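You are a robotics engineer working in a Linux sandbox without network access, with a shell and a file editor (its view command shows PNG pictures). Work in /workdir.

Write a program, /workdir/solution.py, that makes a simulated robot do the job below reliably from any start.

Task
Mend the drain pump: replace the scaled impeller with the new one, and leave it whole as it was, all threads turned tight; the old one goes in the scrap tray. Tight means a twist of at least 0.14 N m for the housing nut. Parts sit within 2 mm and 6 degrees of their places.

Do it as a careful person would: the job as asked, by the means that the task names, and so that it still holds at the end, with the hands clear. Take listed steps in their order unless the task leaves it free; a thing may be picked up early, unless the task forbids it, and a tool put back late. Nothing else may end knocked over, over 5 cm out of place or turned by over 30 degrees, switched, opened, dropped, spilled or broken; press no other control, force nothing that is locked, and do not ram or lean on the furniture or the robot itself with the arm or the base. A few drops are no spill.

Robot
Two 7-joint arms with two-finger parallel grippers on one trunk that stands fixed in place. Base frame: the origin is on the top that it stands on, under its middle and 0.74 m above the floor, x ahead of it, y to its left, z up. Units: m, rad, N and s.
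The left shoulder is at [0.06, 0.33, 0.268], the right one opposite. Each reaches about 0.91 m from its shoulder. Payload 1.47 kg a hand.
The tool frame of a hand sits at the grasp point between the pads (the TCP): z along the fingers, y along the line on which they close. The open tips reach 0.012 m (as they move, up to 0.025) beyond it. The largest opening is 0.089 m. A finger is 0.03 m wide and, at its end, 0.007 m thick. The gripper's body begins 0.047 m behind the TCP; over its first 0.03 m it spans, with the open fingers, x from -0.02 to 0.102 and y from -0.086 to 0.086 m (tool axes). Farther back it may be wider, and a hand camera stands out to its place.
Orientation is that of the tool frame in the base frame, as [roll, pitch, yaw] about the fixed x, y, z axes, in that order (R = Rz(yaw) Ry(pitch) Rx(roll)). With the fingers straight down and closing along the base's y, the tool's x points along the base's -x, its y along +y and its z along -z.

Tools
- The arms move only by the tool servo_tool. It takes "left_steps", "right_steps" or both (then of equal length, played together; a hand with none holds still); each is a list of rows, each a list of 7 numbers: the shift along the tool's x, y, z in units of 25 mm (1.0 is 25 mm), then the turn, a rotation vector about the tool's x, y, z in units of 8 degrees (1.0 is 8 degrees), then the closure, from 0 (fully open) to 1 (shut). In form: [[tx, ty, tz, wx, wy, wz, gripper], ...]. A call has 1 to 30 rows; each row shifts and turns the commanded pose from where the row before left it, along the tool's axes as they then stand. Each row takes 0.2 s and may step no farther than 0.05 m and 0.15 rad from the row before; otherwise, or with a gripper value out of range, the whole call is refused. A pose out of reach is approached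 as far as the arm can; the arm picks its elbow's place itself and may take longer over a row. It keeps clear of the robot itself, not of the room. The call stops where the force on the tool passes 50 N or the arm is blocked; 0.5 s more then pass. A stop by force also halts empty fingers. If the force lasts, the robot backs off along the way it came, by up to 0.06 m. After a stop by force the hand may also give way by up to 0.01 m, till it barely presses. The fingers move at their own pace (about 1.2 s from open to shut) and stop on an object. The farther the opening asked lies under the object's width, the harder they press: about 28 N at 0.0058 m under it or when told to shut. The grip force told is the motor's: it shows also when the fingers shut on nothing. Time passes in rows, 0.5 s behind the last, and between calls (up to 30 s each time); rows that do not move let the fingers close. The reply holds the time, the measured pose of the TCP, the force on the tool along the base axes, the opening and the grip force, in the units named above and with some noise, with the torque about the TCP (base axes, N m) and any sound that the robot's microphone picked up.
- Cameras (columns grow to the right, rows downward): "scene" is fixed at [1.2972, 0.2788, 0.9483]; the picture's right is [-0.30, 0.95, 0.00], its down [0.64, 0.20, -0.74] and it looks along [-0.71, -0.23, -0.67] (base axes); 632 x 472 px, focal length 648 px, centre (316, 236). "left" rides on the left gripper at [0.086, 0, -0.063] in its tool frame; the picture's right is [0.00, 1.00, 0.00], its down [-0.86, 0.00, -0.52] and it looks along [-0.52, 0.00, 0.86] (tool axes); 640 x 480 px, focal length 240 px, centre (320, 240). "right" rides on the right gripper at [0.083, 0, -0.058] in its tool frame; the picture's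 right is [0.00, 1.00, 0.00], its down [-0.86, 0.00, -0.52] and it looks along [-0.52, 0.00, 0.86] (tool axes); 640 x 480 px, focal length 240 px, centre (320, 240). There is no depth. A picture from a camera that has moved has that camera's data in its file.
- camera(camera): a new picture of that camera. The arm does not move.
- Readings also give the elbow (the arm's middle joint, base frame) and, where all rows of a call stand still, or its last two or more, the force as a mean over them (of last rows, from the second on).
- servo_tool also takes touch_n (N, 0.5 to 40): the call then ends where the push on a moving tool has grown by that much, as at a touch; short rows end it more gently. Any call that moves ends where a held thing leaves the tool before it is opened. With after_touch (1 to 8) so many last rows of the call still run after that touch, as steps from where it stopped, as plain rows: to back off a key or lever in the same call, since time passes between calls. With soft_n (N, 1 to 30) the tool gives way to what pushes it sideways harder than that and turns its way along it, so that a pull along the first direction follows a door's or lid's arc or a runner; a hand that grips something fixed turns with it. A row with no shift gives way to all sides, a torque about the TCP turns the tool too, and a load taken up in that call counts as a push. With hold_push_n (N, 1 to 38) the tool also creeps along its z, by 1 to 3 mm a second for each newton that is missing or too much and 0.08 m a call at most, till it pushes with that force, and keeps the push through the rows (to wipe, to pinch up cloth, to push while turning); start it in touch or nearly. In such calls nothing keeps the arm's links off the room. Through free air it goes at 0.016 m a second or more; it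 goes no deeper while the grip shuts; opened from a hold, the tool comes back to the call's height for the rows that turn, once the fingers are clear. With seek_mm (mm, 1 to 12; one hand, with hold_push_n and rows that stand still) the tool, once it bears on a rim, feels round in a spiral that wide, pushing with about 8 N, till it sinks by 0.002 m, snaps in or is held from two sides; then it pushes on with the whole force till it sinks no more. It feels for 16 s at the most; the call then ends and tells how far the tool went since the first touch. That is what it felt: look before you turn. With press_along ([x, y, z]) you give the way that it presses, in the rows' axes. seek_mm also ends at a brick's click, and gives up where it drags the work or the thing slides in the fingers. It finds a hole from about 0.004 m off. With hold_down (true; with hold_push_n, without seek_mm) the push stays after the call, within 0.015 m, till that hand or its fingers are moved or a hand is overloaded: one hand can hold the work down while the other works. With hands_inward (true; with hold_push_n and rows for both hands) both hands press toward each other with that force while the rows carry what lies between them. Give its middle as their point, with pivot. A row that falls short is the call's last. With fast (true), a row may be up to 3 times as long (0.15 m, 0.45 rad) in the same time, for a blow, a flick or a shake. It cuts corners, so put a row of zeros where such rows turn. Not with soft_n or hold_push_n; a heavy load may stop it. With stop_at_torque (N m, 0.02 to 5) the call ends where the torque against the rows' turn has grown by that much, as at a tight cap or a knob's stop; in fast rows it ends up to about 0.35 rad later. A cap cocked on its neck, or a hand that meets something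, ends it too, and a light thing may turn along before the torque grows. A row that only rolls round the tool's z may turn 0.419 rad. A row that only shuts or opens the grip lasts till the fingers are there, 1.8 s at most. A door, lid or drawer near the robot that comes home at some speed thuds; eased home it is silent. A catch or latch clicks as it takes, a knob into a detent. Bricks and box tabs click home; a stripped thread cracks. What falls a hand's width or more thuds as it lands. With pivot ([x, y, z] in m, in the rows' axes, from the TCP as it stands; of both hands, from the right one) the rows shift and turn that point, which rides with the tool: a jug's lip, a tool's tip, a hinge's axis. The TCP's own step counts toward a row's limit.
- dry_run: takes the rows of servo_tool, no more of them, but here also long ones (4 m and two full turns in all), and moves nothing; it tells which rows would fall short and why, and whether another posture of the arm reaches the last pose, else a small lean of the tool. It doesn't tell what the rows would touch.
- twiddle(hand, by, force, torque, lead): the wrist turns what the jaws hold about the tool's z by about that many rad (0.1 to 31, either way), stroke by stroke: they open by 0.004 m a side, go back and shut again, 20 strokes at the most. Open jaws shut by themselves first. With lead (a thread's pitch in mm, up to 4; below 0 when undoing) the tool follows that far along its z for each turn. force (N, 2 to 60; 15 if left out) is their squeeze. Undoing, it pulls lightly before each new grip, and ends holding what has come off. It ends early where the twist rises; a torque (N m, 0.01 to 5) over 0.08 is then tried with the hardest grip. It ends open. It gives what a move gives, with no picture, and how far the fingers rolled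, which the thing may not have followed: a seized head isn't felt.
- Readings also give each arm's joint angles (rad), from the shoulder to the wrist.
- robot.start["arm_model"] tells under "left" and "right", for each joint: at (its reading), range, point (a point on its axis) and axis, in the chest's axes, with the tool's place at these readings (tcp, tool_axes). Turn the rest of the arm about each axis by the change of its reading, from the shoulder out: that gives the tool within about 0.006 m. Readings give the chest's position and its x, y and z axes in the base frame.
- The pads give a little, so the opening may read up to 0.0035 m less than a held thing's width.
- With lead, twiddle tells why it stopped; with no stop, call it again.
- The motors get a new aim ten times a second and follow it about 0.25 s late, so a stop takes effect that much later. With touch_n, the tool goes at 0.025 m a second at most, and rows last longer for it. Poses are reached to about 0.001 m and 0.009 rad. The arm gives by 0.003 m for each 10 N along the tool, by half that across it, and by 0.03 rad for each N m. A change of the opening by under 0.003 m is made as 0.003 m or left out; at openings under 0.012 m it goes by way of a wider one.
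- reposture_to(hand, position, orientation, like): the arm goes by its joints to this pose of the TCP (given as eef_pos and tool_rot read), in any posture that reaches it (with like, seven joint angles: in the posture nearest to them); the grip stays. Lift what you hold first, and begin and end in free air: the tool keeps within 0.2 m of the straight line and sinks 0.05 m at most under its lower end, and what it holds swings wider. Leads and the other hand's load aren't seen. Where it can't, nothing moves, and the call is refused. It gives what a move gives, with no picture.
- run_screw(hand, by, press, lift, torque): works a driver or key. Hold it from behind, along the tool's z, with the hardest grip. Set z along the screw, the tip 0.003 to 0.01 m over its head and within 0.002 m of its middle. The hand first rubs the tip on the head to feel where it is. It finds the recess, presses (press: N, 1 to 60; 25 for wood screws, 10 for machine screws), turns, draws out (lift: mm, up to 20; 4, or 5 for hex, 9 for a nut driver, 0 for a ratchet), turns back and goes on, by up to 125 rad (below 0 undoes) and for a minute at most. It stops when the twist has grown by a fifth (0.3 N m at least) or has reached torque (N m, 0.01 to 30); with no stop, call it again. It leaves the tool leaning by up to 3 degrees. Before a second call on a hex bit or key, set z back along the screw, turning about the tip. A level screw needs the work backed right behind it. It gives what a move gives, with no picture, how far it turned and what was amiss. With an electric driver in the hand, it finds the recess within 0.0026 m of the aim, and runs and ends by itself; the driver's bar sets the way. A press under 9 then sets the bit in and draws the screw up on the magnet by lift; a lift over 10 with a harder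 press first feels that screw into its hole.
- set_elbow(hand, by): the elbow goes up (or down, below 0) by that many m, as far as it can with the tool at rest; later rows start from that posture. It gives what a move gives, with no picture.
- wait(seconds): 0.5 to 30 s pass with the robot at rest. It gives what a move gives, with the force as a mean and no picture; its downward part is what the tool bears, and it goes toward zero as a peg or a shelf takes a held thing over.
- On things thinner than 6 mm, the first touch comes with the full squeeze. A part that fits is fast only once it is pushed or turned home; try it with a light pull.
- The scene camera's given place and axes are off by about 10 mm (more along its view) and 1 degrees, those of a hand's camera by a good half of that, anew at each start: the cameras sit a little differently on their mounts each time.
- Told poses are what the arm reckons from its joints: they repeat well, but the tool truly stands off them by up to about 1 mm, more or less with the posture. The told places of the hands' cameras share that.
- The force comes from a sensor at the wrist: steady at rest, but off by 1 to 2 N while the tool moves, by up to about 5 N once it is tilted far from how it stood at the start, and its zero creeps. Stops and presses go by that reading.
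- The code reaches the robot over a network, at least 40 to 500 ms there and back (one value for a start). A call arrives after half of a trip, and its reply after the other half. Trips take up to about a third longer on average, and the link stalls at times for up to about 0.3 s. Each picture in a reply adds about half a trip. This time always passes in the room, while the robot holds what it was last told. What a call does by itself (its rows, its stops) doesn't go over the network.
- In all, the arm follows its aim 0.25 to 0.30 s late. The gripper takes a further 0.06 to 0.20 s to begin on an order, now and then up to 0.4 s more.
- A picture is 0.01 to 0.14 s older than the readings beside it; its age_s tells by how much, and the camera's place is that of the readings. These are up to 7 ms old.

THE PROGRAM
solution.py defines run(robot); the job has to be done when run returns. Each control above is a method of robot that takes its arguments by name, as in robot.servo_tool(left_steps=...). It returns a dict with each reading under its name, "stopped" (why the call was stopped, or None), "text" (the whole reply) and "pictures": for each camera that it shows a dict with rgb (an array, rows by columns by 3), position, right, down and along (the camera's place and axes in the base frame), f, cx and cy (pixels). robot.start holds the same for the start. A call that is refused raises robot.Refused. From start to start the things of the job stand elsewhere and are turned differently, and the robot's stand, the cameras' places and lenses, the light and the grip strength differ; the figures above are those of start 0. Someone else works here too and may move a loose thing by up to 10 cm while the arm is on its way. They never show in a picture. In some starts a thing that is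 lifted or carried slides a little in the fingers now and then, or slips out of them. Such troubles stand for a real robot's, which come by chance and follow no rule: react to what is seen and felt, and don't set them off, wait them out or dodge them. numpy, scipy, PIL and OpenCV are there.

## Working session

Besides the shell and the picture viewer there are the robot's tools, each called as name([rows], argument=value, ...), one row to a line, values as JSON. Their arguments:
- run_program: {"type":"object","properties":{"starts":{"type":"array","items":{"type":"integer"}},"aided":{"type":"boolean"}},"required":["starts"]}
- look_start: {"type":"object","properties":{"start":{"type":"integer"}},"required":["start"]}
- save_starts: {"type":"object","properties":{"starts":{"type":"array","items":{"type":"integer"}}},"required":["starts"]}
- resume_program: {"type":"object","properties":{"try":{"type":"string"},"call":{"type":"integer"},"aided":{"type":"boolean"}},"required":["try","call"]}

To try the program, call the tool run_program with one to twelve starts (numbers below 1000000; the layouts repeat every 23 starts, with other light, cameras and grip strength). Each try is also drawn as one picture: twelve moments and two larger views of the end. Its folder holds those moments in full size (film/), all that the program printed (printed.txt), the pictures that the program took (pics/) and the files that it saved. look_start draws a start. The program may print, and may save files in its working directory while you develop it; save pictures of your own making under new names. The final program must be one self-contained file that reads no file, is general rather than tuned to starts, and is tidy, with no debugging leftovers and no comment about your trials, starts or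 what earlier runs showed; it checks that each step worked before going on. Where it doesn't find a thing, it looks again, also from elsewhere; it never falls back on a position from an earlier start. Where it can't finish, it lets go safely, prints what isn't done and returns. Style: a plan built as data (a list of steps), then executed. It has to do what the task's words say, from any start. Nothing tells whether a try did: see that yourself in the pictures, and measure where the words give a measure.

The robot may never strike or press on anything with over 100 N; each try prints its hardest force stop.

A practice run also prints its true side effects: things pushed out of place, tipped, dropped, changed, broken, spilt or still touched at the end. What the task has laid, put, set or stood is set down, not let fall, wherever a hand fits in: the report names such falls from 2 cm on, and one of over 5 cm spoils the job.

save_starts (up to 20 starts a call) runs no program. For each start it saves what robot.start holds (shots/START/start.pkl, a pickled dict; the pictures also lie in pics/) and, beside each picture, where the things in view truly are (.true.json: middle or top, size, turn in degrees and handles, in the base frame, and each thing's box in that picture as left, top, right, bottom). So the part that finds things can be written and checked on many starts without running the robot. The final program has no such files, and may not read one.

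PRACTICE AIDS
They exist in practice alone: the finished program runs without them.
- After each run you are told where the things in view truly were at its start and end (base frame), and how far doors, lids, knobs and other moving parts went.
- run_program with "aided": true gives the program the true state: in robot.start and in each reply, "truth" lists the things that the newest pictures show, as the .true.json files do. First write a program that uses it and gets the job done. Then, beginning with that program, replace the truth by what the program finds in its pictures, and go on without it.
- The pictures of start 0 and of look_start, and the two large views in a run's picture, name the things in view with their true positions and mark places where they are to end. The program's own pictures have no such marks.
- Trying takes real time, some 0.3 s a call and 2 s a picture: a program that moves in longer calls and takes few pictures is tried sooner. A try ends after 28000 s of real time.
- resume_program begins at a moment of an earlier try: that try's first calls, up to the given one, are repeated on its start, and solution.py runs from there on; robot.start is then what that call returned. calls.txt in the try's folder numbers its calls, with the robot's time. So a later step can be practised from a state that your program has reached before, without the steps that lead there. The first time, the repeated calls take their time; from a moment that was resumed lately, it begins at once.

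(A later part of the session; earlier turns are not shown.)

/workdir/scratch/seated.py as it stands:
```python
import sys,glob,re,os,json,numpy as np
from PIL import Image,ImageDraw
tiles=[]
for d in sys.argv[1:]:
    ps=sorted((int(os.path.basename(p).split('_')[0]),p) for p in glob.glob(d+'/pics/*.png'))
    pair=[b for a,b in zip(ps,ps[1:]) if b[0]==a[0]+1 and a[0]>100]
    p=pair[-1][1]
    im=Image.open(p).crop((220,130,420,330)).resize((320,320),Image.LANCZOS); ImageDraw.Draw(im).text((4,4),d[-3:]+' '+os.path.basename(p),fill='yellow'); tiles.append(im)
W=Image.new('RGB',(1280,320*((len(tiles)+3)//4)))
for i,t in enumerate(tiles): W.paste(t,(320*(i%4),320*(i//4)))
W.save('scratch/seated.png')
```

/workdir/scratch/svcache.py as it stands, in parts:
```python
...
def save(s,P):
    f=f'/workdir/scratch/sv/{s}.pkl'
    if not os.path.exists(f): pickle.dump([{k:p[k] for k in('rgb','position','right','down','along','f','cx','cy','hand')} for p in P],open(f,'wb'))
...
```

View /workdir/scratch/seated.png

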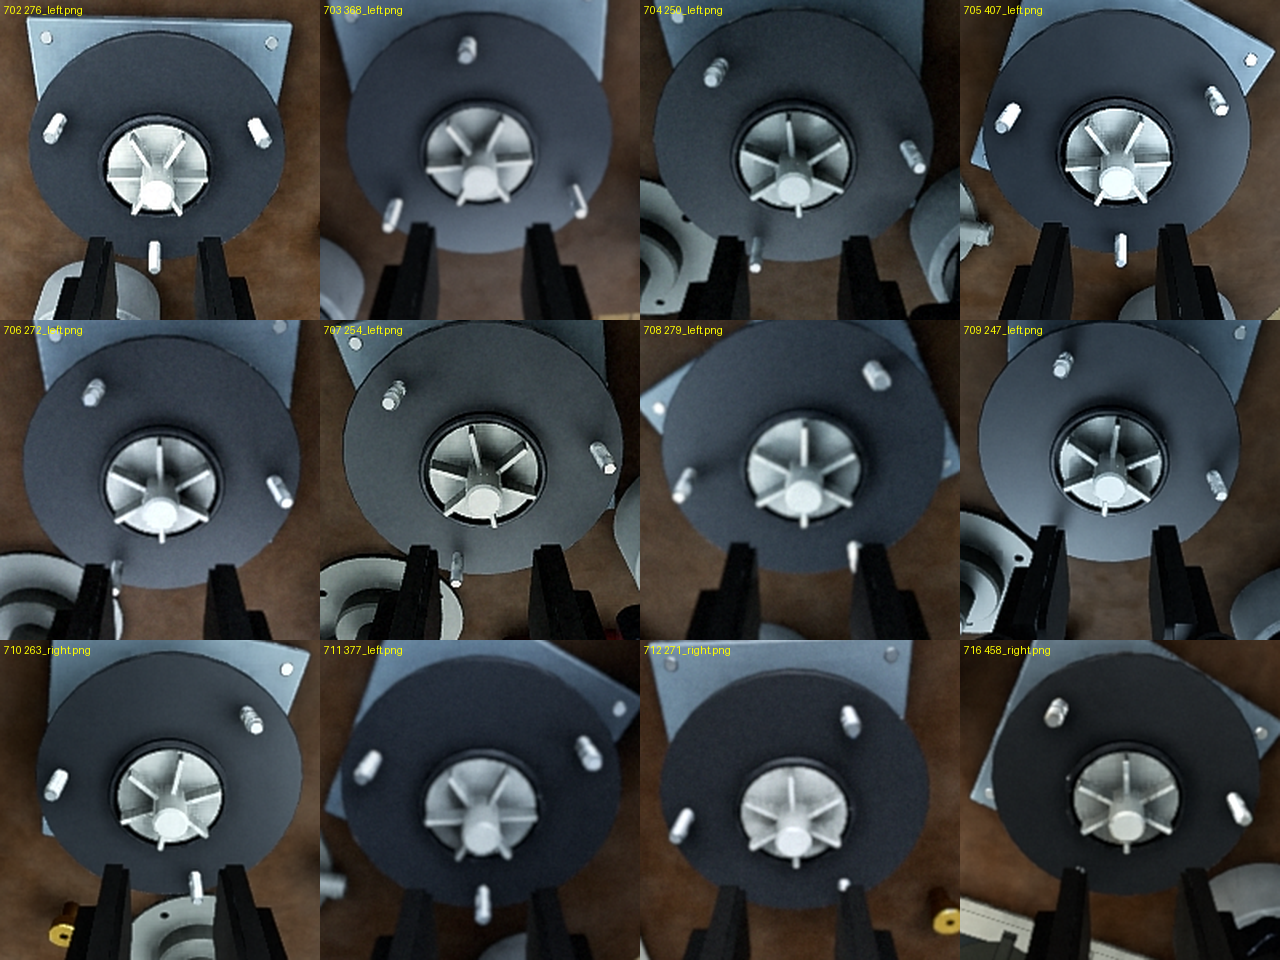

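run_program(starts=[713,714,715,717,718,719,720,721,722,723,724])

```text
start 713: the program ran to its end; ended at 1040 s after 472 calls; force stops 0; side effects: none; picture: runs/049_start713/film.png
truly, at the start (base frame, m): new impeller middle [0.275, -0.155, 0.013], turned -63.0 degrees; pump housing middle [0.375, 0.056, 0.085], turned 45.0 degrees; housing nut middle [0.335, 0.096, 0.08], turned 45.0 degrees; housing nut middle [0.356, 0.011, 0.08], turned 45.0 degrees; housing nut middle [0.42, 0.075, 0.08], turned 45.0 degrees; scaled impeller middle [0.371, 0.06, 0.073], turned 45.0 degrees; scrap tray top [0.505, 0.244, 0.004], turned 84.0 degrees; leaflet middle [0.243, 0.262, 0.133], turned 45.0 degrees; scrap tray middle [0.505, 0.244, 0.013], turned 84.0 degrees
truly, at the end (base frame, m): new impeller middle [0.372, 0.06, 0.073], turned -75.0 degrees; pump housing middle [0.376, 0.056, 0.085], turned 45.0 degrees; housing nut middle [0.335, 0.096, 0.08], turned -57.0 degrees; housing nut middle [0.356, 0.011, 0.08], turned -67.0 degrees; housing nut middle [0.42, 0.075, 0.08], turned -65.0 degrees; scaled impeller middle [0.504, 0.242, 0.017], turned -90.0 degrees; scrap tray top [0.505, 0.244, 0.004], turned 84.0 degrees
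survey the table
measure the pump
unscrew the first nut
lay the first nut aside
unscrew the second nut
lay the second nut aside
unscrew the third nut
lay the third nut aside
lift the housing off and lay it aside
put the scaled impeller in the scrap tray
set the new impeller on the shaft
set the housing on the studs
screw the first nut on tight
screw the second nut on tight
screw the third nut on tight
take the hands away
The pump is mended.

start 714: the program ran to its end; ended at 1623 s after 669 calls; force stops 0; side effects: none; picture: runs/049_start714/film.png
truly, at the start (base frame, m): pump housing middle [0.176, 0.205, 0.085], turned 90.0 degrees; housing nut middle [0.119, 0.205, 0.08], turned 90.0 degrees; housing nut middle [0.194, 0.16, 0.08], turned 90.0 degrees; housing nut middle [0.194, 0.25, 0.08], turned 90.0 degrees; scaled impeller middle [0.17, 0.205, 0.073], turned 90.0 degrees; scrap tray top [0.14, 0.539, 0.004], turned 129.0 degrees; scrap tray middle [0.14, 0.539, 0.013], turned 129.0 degrees
truly, at the end (base frame, m): new impeller middle [0.17, 0.205, 0.073], turned -30.0 degrees; pump housing middle [0.176, 0.205, 0.085], turned 90.0 degrees; housing nut middle [0.119, 0.205, 0.08], turned -6.0 degrees; housing nut middle [0.194, 0.16, 0.08], turned 40.0 degrees; housing nut middle [0.194, 0.25, 0.08], turned -76.0 degrees; scaled impeller middle [0.141, 0.538, 0.017], turned 135.0 degrees; scrap tray top [0.14, 0.539, 0.004], turned 129.0 degrees
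survey the table
measure the pump
unscrew the first nut
lay the first nut aside
unscrew the second nut
lay the second nut aside
unscrew the third nut
lay the third nut aside
lift the housing off and lay it aside
put the scaled impeller in the scrap tray
set the new impeller on the shaft
set the housing on the studs
screw the first nut on tight
screw the second nut on tight
screw the third nut on tight
take the hands away
The pump is mended.

start 715: the program ran to its end; ended at 1131 s after 442 calls; force stops 0; side effects: none; picture: runs/049_start715/film.png
truly, at the start (base frame, m): new impeller middle [0.251, -0.063, 0.013], turned -160.0 degrees; pump housing middle [0.375, 0.056, 0.085], turned 45.0 degrees; housing nut middle [0.335, 0.096, 0.08], turned 45.0 degrees; housing nut middle [0.356, 0.011, 0.08], turned 45.0 degrees; housing nut middle [0.42, 0.075, 0.08], turned 45.0 degrees; scaled impeller middle [0.371, 0.06, 0.073], turned 45.0 degrees; scrap tray top [0.513, 0.172, 0.004], turned -57.0 degrees; leaflet middle [0.226, 0.242, 0.133], turned 47.0 degrees; scrap tray middle [0.513, 0.172, 0.013], turned -57.0 degrees
truly, at the end (base frame, m): pump housing middle [0.376, 0.055, 0.085], turned 45.0 degrees; housing nut middle [0.335, 0.096, 0.08], turned -61.0 degrees; housing nut middle [0.356, 0.011, 0.08], turned -46.0 degrees; housing nut middle [0.42, 0.075, 0.08], turned -96.0 degrees; scaled impeller middle [0.511, 0.171, 0.017], turned 45.0 degrees; scrap tray top [0.513, 0.172, 0.004], turned -57.0 degrees
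survey the table
measure the pump
unscrew the first nut
lay the first nut aside
unscrew the second nut
lay the second nut aside
unscrew the third nut
lay the third nut aside
lift the housing off and lay it aside
put the scaled impeller in the scrap tray
set the new impeller on the shaft
set the housing on the studs
screw the first nut on tight
screw the second nut on tight
screw the third nut on tight
take the hands away
The pump is mended.

start 717: the program ran to its end; ended at 1546 s after 655 calls; force stops 0; side effects: none; picture: runs/049_start717/film.png
truly, at the start (base frame, m): new impeller middle [0.125, -0.571, 0.013], turned -20.0 degrees; pump housing middle [0.076, -0.145, 0.085], turned 90.0 degrees; housing nut middle [0.019, -0.145, 0.08], turned 90.0 degrees; housing nut middle [0.094, -0.19, 0.08], turned 90.0 degrees; housing nut middle [0.094, -0.1, 0.08], turned 90.0 degrees; scrap tray top [0.128, 0.12, 0.004], turned 107.0 degrees; scrap tray middle [0.128, 0.12, 0.013], turned 107.0 degrees
truly, at the end (base frame, m): pump housing middle [0.077, -0.146, 0.085], turned 90.0 degrees; housing nut middle [0.019, -0.145, 0.08], turned 5.0 degrees; housing nut middle [0.094, -0.19, 0.08], turned -30.0 degrees; housing nut middle [0.094, -0.1, 0.08], turned 133.0 degrees; scaled impeller middle [0.128, 0.112, 0.017], turned 65.0 degrees; scrap tray top [0.128, 0.12, 0.004], turned 107.0 degrees
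survey the table
measure the pump
unscrew the first nut
lay the first nut aside
unscrew the second nut
lay the second nut aside
unscrew the third nut
lay the third nut aside
lift the housing off and lay it aside
put the scaled impeller in the scrap tray
  the scaled impeller slipped out of the fingers
set the new impeller on the shaft
  the new impeller is not between the fingers
set the housing on the studs
screw the first nut on tight
screw the second nut on tight
screw the third nut on tight
take the hands away
The pump is mended.

start 718: the program ran to its end; ended at 1478 s after 735 calls; force stops 0; side effects: none; picture: runs/049_start718/film.png
truly, at the start (base frame, m): new impeller middle [0.083, -0.21, 0.013], turned -78.0 degrees; pump housing middle [0.076, 0.155, 0.085], turned 90.0 degrees; housing nut middle [0.019, 0.155, 0.08], turned 90.0 degrees; housing nut middle [0.094, 0.11, 0.08], turned 90.0 degrees; housing nut middle [0.094, 0.2, 0.08], turned 90.0 degrees; scaled impeller middle [0.07, 0.155, 0.073], turned 90.0 degrees; scrap tray middle [0.148, 0.494, 0.013], turned 117.0 degrees
truly, at the end (base frame, m): new impeller middle [0.07, 0.155, 0.073], turned -90.0 degrees; pump housing middle [0.076, 0.156, 0.085], turned 90.0 degrees; housing nut middle [0.019, 0.155, 0.08], turned -159.0 degrees; housing nut middle [0.094, 0.11, 0.08], turned 116.0 degrees; housing nut middle [0.094, 0.2, 0.08], turned 61.0 degrees
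survey the table
measure the pump
unscrew the first nut
lay the first nut aside
unscrew the second nut
lay the second nut aside
unscrew the third nut
lay the third nut aside
lift the housing off and lay it aside
put the scaled impeller in the scrap tray
set the new impeller on the shaft
set the housing on the studs
screw the first nut on tight
screw the second nut on tight
screw the third nut on tight
take the hands away
The pump is mended.

start 719: the program ran to its end; ended at 964 s after 398 calls; force stops 0; side effects: none; picture: runs/049_start719/film.png
truly, at the start (base frame, m): new impeller middle [0.211, -0.172, 0.013], turned -145.0 degrees; pump housing middle [0.176, 0.155, 0.085], turned 90.0 degrees; housing nut middle [0.119, 0.155, 0.08], turned 90.0 degrees; housing nut middle [0.194, 0.11, 0.08], turned 90.0 degrees; housing nut middle [0.194, 0.2, 0.08], turned 90.0 degrees; scrap tray top [0.035, 0.167, 0.004], turned 90.0 degrees
truly, at the end (base frame, m): pump housing middle [0.177, 0.154, 0.085], turned 90.0 degrees; housing nut middle [0.119, 0.155, 0.08], turned 45.0 degrees; housing nut middle [0.194, 0.11, 0.08], turned 117.0 degrees; housing nut middle [0.194, 0.2, 0.08], turned -19.0 degrees; scaled impeller middle [0.038, 0.165, 0.017], turned -136.0 degrees; scrap tray top [0.035, 0.167, 0.004], turned 90.0 degrees
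survey the table
measure the pump
unscrew the first nut
lay the first nut aside
unscrew the second nut
lay the second nut aside
unscrew the third nut
lay the third nut aside
lift the housing off and lay it aside
put the scaled impeller in the scrap tray
set the new impeller on the shaft
set the housing on the studs
screw the first nut on tight
screw the second nut on tight
screw the third nut on tight
take the hands away
The pump is mended.

start 720: the program ran to its end; ended at 938 s after 420 calls; force stops 0; side effects: none; picture: runs/049_start720/film.png
truly, at the start (base frame, m): new impeller middle [0.131, -0.035, 0.013], turned 166.0 degrees; pump housing middle [0.375, 0.056, 0.085], turned 45.0 degrees; housing nut middle [0.335, 0.096, 0.08], turned 45.0 degrees; housing nut middle [0.356, 0.011, 0.08], turned 45.0 degrees; housing nut middle [0.42, 0.075, 0.08], turned 45.0 degrees; scrap tray top [0.616, 0.235, 0.004], turned 80.0 degrees; leaflet middle [0.257, 0.26, 0.133], turned 56.0 degrees; scrap tray middle [0.616, 0.235, 0.013], turned 80.0 degrees
truly, at the end (base frame, m): pump housing middle [0.375, 0.056, 0.085], turned 45.0 degrees; housing nut middle [0.335, 0.096, 0.08], turned -71.0 degrees; housing nut middle [0.356, 0.011, 0.08], turned 76.0 degrees; housing nut middle [0.42, 0.075, 0.08], turned -48.0 degrees; scaled impeller middle [0.613, 0.235, 0.017], turned 75.0 degrees; scrap tray top [0.616, 0.235, 0.004], turned 80.0 degrees
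survey the table
measure the pump
unscrew the first nut
lay the first nut aside
unscrew the second nut
lay the second nut aside
unscrew the third nut
lay the third nut aside
lift the housing off and lay it aside
put the scaled impeller in the scrap tray
set the new impeller on the shaft
set the housing on the studs
screw the first nut on tight
screw the second nut on tight
screw the third nut on tight
take the hands away
The pump is mended.

start 721: the program ran to its end; ended at 1253 s after 568 calls; force stops 0; side effects: none; picture: runs/049_start721/film.png
truly, at the start (base frame, m): new impeller middle [0.013, 0.495, 0.013], turned -70.0 degrees; pump housing middle [0.124, 0.145, 0.085], turned -90.0 degrees; housing nut middle [0.181, 0.145, 0.08], turned -90.0 degrees; housing nut middle [0.106, 0.19, 0.08], turned -90.0 degrees; housing nut middle [0.106, 0.1, 0.08], turned -90.0 degrees; scaled impeller middle [0.13, 0.145, 0.073], turned -90.0 degrees; scrap tray top [0.202, -0.112, 0.004], turned -85.0 degrees; leaflet middle [0.489, 0.16, 0.133], turned -84.0 degrees
truly, at the end (base frame, m): new impeller middle [0.13, 0.145, 0.073], turned 150.0 degrees; pump housing middle [0.124, 0.144, 0.085], turned -90.0 degrees; housing nut middle [0.181, 0.145, 0.08], turned -63.0 degrees; housing nut middle [0.106, 0.19, 0.08], turned -68.0 degrees; housing nut middle [0.106, 0.1, 0.08], turned -51.0 degrees; scaled impeller middle [0.2, -0.111, 0.017], turned -120.0 degrees; scrap tray top [0.202, -0.112, 0.004], turned -85.0 degrees
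survey the table
measure the pump
unscrew the first nut
lay the first nut aside
unscrew the second nut
lay the second nut aside
unscrew the third nut
lay the third nut aside
lift the housing off and lay it aside
put the scaled impeller in the scrap tray
set the new impeller on the shaft
set the housing on the studs
  the housing is not where it was
screw the first nut on tight
screw the second nut on tight
screw the third nut on tight
take the hands away
The pump is mended.

start 722: the program ran to its end; ended at 1215 s after 519 calls; force stops 0; side effects: none; picture: runs/049_start722/film.png
truly, at the start (base frame, m): new impeller middle [0.171, -0.243, 0.013], turned 7.0 degrees; pump housing middle [0.126, 0.105, 0.085], turned 90.0 degrees; housing nut middle [0.069, 0.105, 0.08], turned 90.0 degrees; housing nut middle [0.144, 0.06, 0.08], turned 90.0 degrees; housing nut middle [0.144, 0.15, 0.08], turned 90.0 degrees; scrap tray middle [0.185, 0.457, 0.013], turned 53.0 degrees
truly, at the end (base frame, m): new impeller middle [0.12, 0.105, 0.073], turned 90.0 degrees; pump housing middle [0.127, 0.105, 0.085], turned 90.0 degrees; housing nut middle [0.069, 0.105, 0.08], turned -20.0 degrees; housing nut middle [0.144, 0.06, 0.08], turned 103.0 degrees; housing nut middle [0.144, 0.15, 0.08], turned -14.0 degrees; scaled impeller middle [0.185, 0.458, 0.017], turned 180.0 degrees
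survey the table
measure the pump
unscrew the first nut
lay the first nut aside
unscrew the second nut
lay the second nut aside
unscrew the third nut
lay the third nut aside
lift the housing off and lay it aside
put the scaled impeller in the scrap tray
set the new impeller on the shaft
set the housing on the studs
  the housing is not where it was
screw the first nut on tight
screw the second nut on tight
screw the third nut on tight
take the hands away
The pump is mended.

start 723: the program ran to its end; ended at 1313 s after 533 calls; force stops 0; side effects: none; picture: runs/049_start723/film.png
truly, at the start (base frame, m): new impeller middle [0.081, -0.119, 0.013], turned 38.0 degrees; pump housing middle [0.375, 0.056, 0.085], turned 45.0 degrees; housing nut middle [0.335, 0.096, 0.08], turned 45.0 degrees; housing nut middle [0.356, 0.011, 0.08], turned 45.0 degrees; housing nut middle [0.42, 0.075, 0.08], turned 45.0 degrees; scaled impeller middle [0.371, 0.06, 0.073], turned 45.0 degrees; scrap tray top [0.529, 0.383, 0.004], turned 19.0 degrees; leaflet middle [0.213, 0.232, 0.133], turned 45.0 degrees; scrap tray middle [0.529, 0.383, 0.013], turned 19.0 degrees
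truly, at the end (base frame, m): new impeller middle [0.371, 0.06, 0.073], turned 106.0 degrees; pump housing middle [0.375, 0.056, 0.085], turned 45.0 degrees; housing nut middle [0.335, 0.096, 0.08], turned -58.0 degrees; housing nut middle [0.356, 0.011, 0.08], turned 145.0 degrees; housing nut middle [0.42, 0.075, 0.08], turned -67.0 degrees; scaled impeller middle [0.529, 0.38, 0.017], turned 84.0 degrees; scrap tray top [0.529, 0.383, 0.004], turned 19.0 degrees
survey the table
measure the pump
unscrew the first nut
lay the first nut aside
unscrew the second nut
lay the second nut aside
unscrew the third nut
lay the third nut aside
lift the housing off and lay it aside
put the scaled impeller in the scrap tray
  the scaled impeller slipped out of the fingers
set the new impeller on the shaft
  the new impeller is not between the fingers
set the housing on the studs
screw the first nut on tight
screw the second nut on tight
screw the third nut on tight
take the hands away
The pump is mended.

start 724: the program ran to its end; ended at 1137 s after 525 calls; force stops 0; side effects: none; picture: runs/049_start724/film.png
truly, at the start (base frame, m): new impeller middle [0.157, -0.15, 0.013], turned 9.0 degrees; pump housing middle [0.176, 0.155, 0.085], turned 90.0 degrees; housing nut middle [0.119, 0.155, 0.08], turned 90.0 degrees; housing nut middle [0.194, 0.11, 0.08], turned 90.0 degrees; housing nut middle [0.194, 0.2, 0.08], turned 90.0 degrees; scaled impeller middle [0.17, 0.155, 0.073], turned 90.0 degrees; scrap tray top [0.256, 0.464, 0.004], turned 74.0 degrees; scrap tray middle [0.256, 0.464, 0.013], turned 74.0 degrees
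truly, at the end (base frame, m): new impeller middle [0.17, 0.155, 0.073], turned 90.0 degrees; pump housing middle [0.176, 0.156, 0.085], turned 90.0 degrees; housing nut middle [0.119, 0.155, 0.08], turned 28.0 degrees; housing nut middle [0.194, 0.11, 0.08], turned 79.0 degrees; housing nut middle [0.194, 0.2, 0.08], turned -18.0 degrees; scaled impeller middle [0.258, 0.465, 0.017], turned -151.0 degrees; scrap tray top [0.256, 0.464, 0.004], turned 74.0 degrees
survey the table
measure the pump
unscrew the first nut
lay the first nut aside
unscrew the second nut
lay the second nut aside
unscrew the third nut
lay the third nut aside
lift the housing off and lay it aside
put the scaled impeller in the scrap tray
set the new impeller on the shaft
set the housing on the studs
screw the first nut on tight
screw the second nut on tight
screw the third nut on tight
take the hands away
The pump is mended.
```

```bash
cd /workdir; python3 scratch/seated.py runs/049_start*; ls runs/049_start718/pics | grep -v json | tr '\n' ' '; cmp solution.py runs/049_start718/solution.py && cmp solution.py runs/048_start702/solution.py && echo unchanged; grep -n "open(\|import \|print(" solution.py; grep -n -i "truth\|start [0-9]\|trial\|debug\|TODO" solution.py
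```

```text
000_left.png 000_right.png 000_scene.png 006_left.png 009_left.png 011_left.png 013_left.png 016_left.png 021_right.png 023_right.png 026_right.png 028_right.png 030_right.png 041_left.png 044_left.png 046_left.png 049_left.png 058_right.png 061_right.png 066_right.png 068_right.png 077_left.png 135_right.png 308_right.png 349_right.png 361_right.png 369_left.png 387_right.png 397_left.png 411_left.png 413_left.png 419_left.png 432_left.png 442_right.png 454_right.png 455_right.png 458_right.png 469_right.png 472_right.png 560_right.png 740_right.png unchanged
8:from contextlib import suppress
9:from dataclasses import dataclass, field, replace
10:from itertools import islice, product
12:import cv2
13:import numpy as np
14:from scipy import ndimage
15:from scipy.optimize import least_squares
16:from scipy.spatial.transform import Rotation
1933:                print(f"  {trouble}")
1935:                print(f"  {end}")
1965:        print(title)
1968:            print("Not done: " + "; ".join(title for title, *_ in PLAN[done:]))
1970:    print("The pump is mended.")
```

View /workdir/scratch/seated.png

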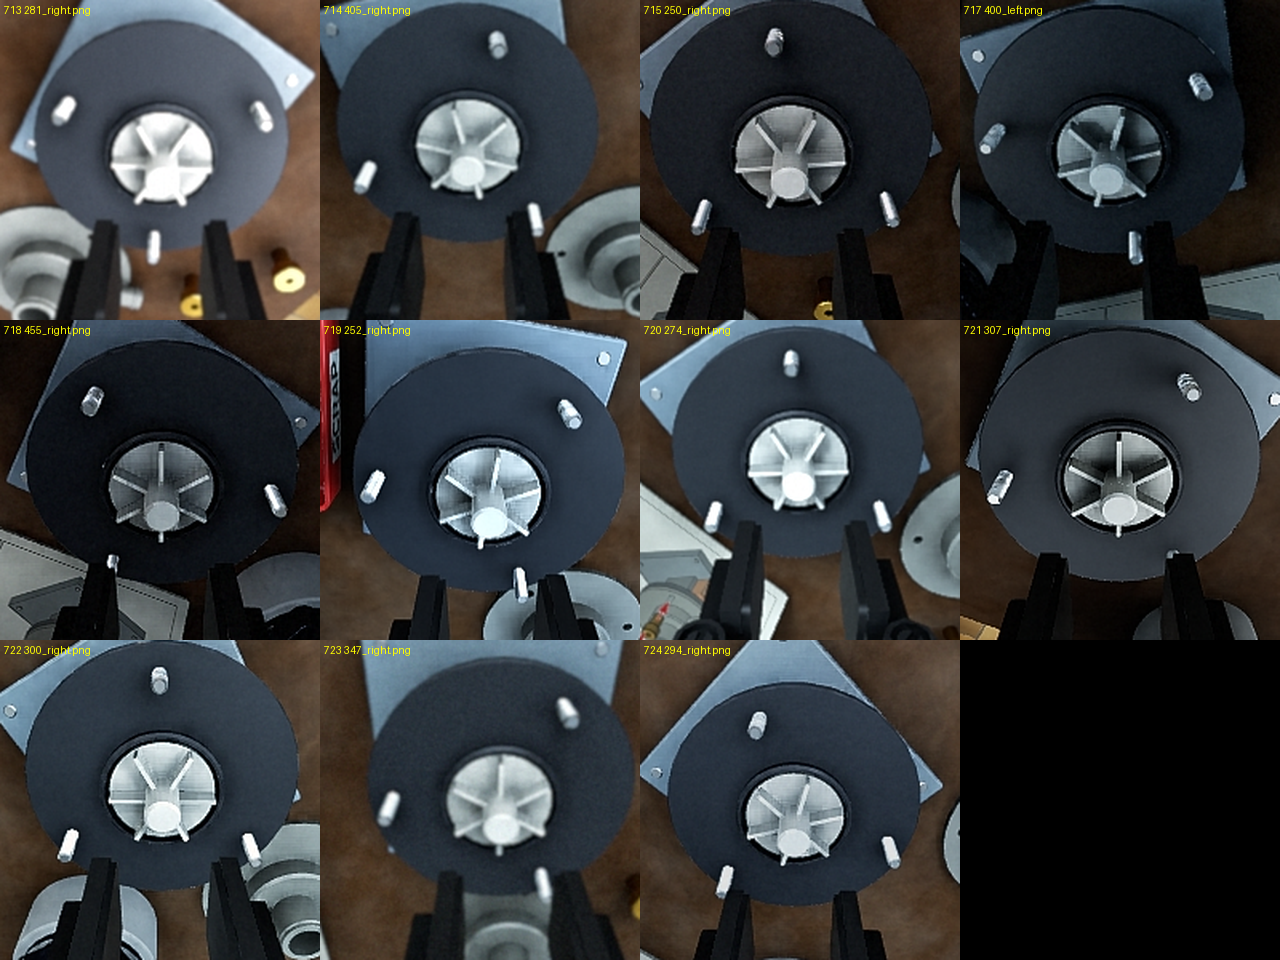

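View /workdir/runs/049_start718/film.png

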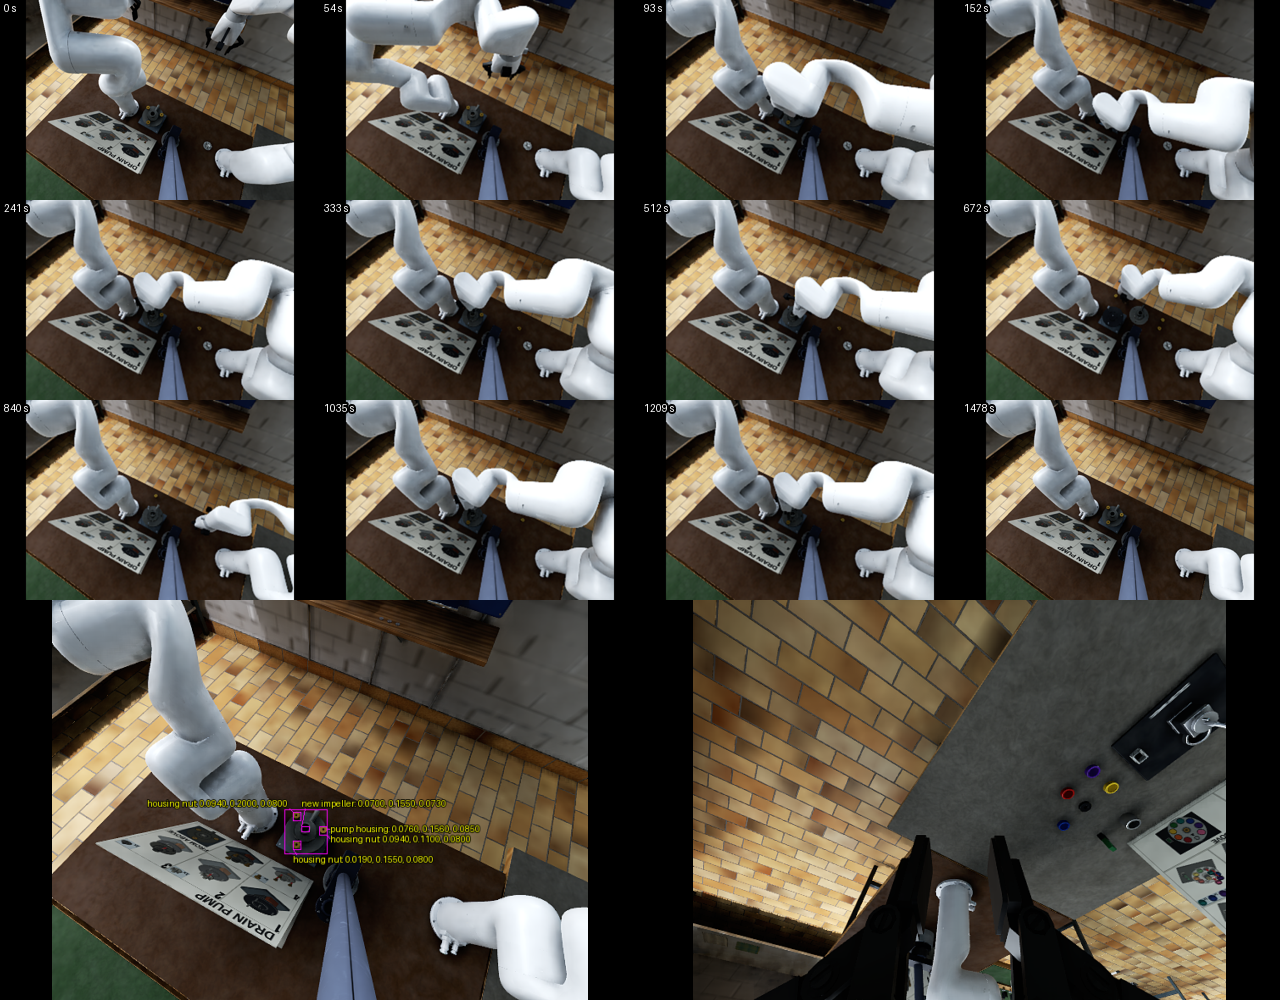

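View /workdir/runs/049_start718/pics/432_left.png

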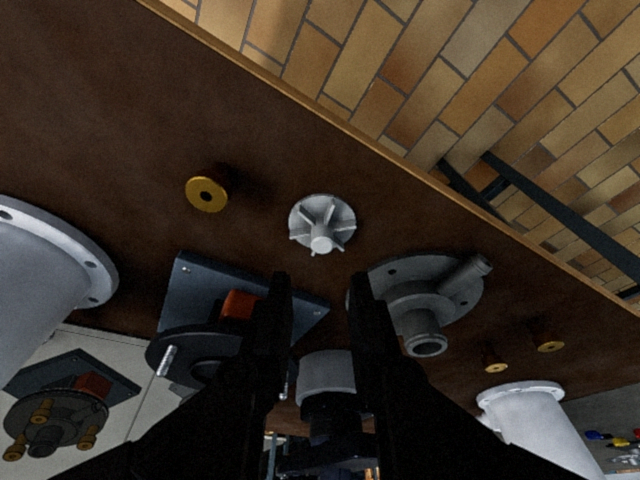

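```bash
cd /workdir; python3 -c "
from PIL import Image
W=Image.new('RGB',(1280,480))
for i,n in enumerate(['411','413']): W.paste(Image.open(f'runs/049_start718/pics/{n}_left.png'),(640*i,0))
W.save('scratch/tray718.png')"
```

```text
(no output)
```

View /workdir/scratch/tray718.png

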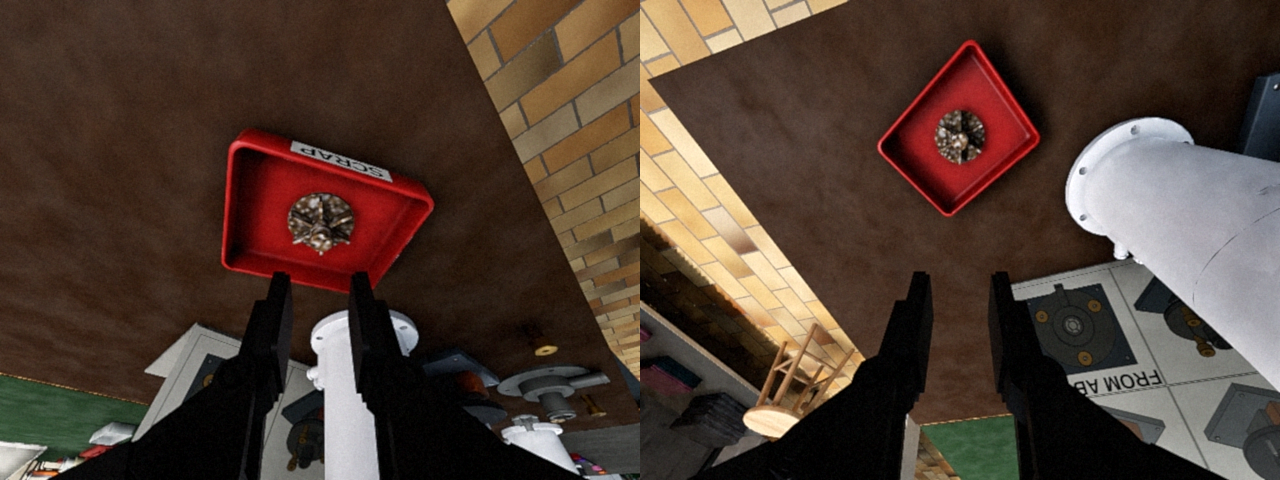

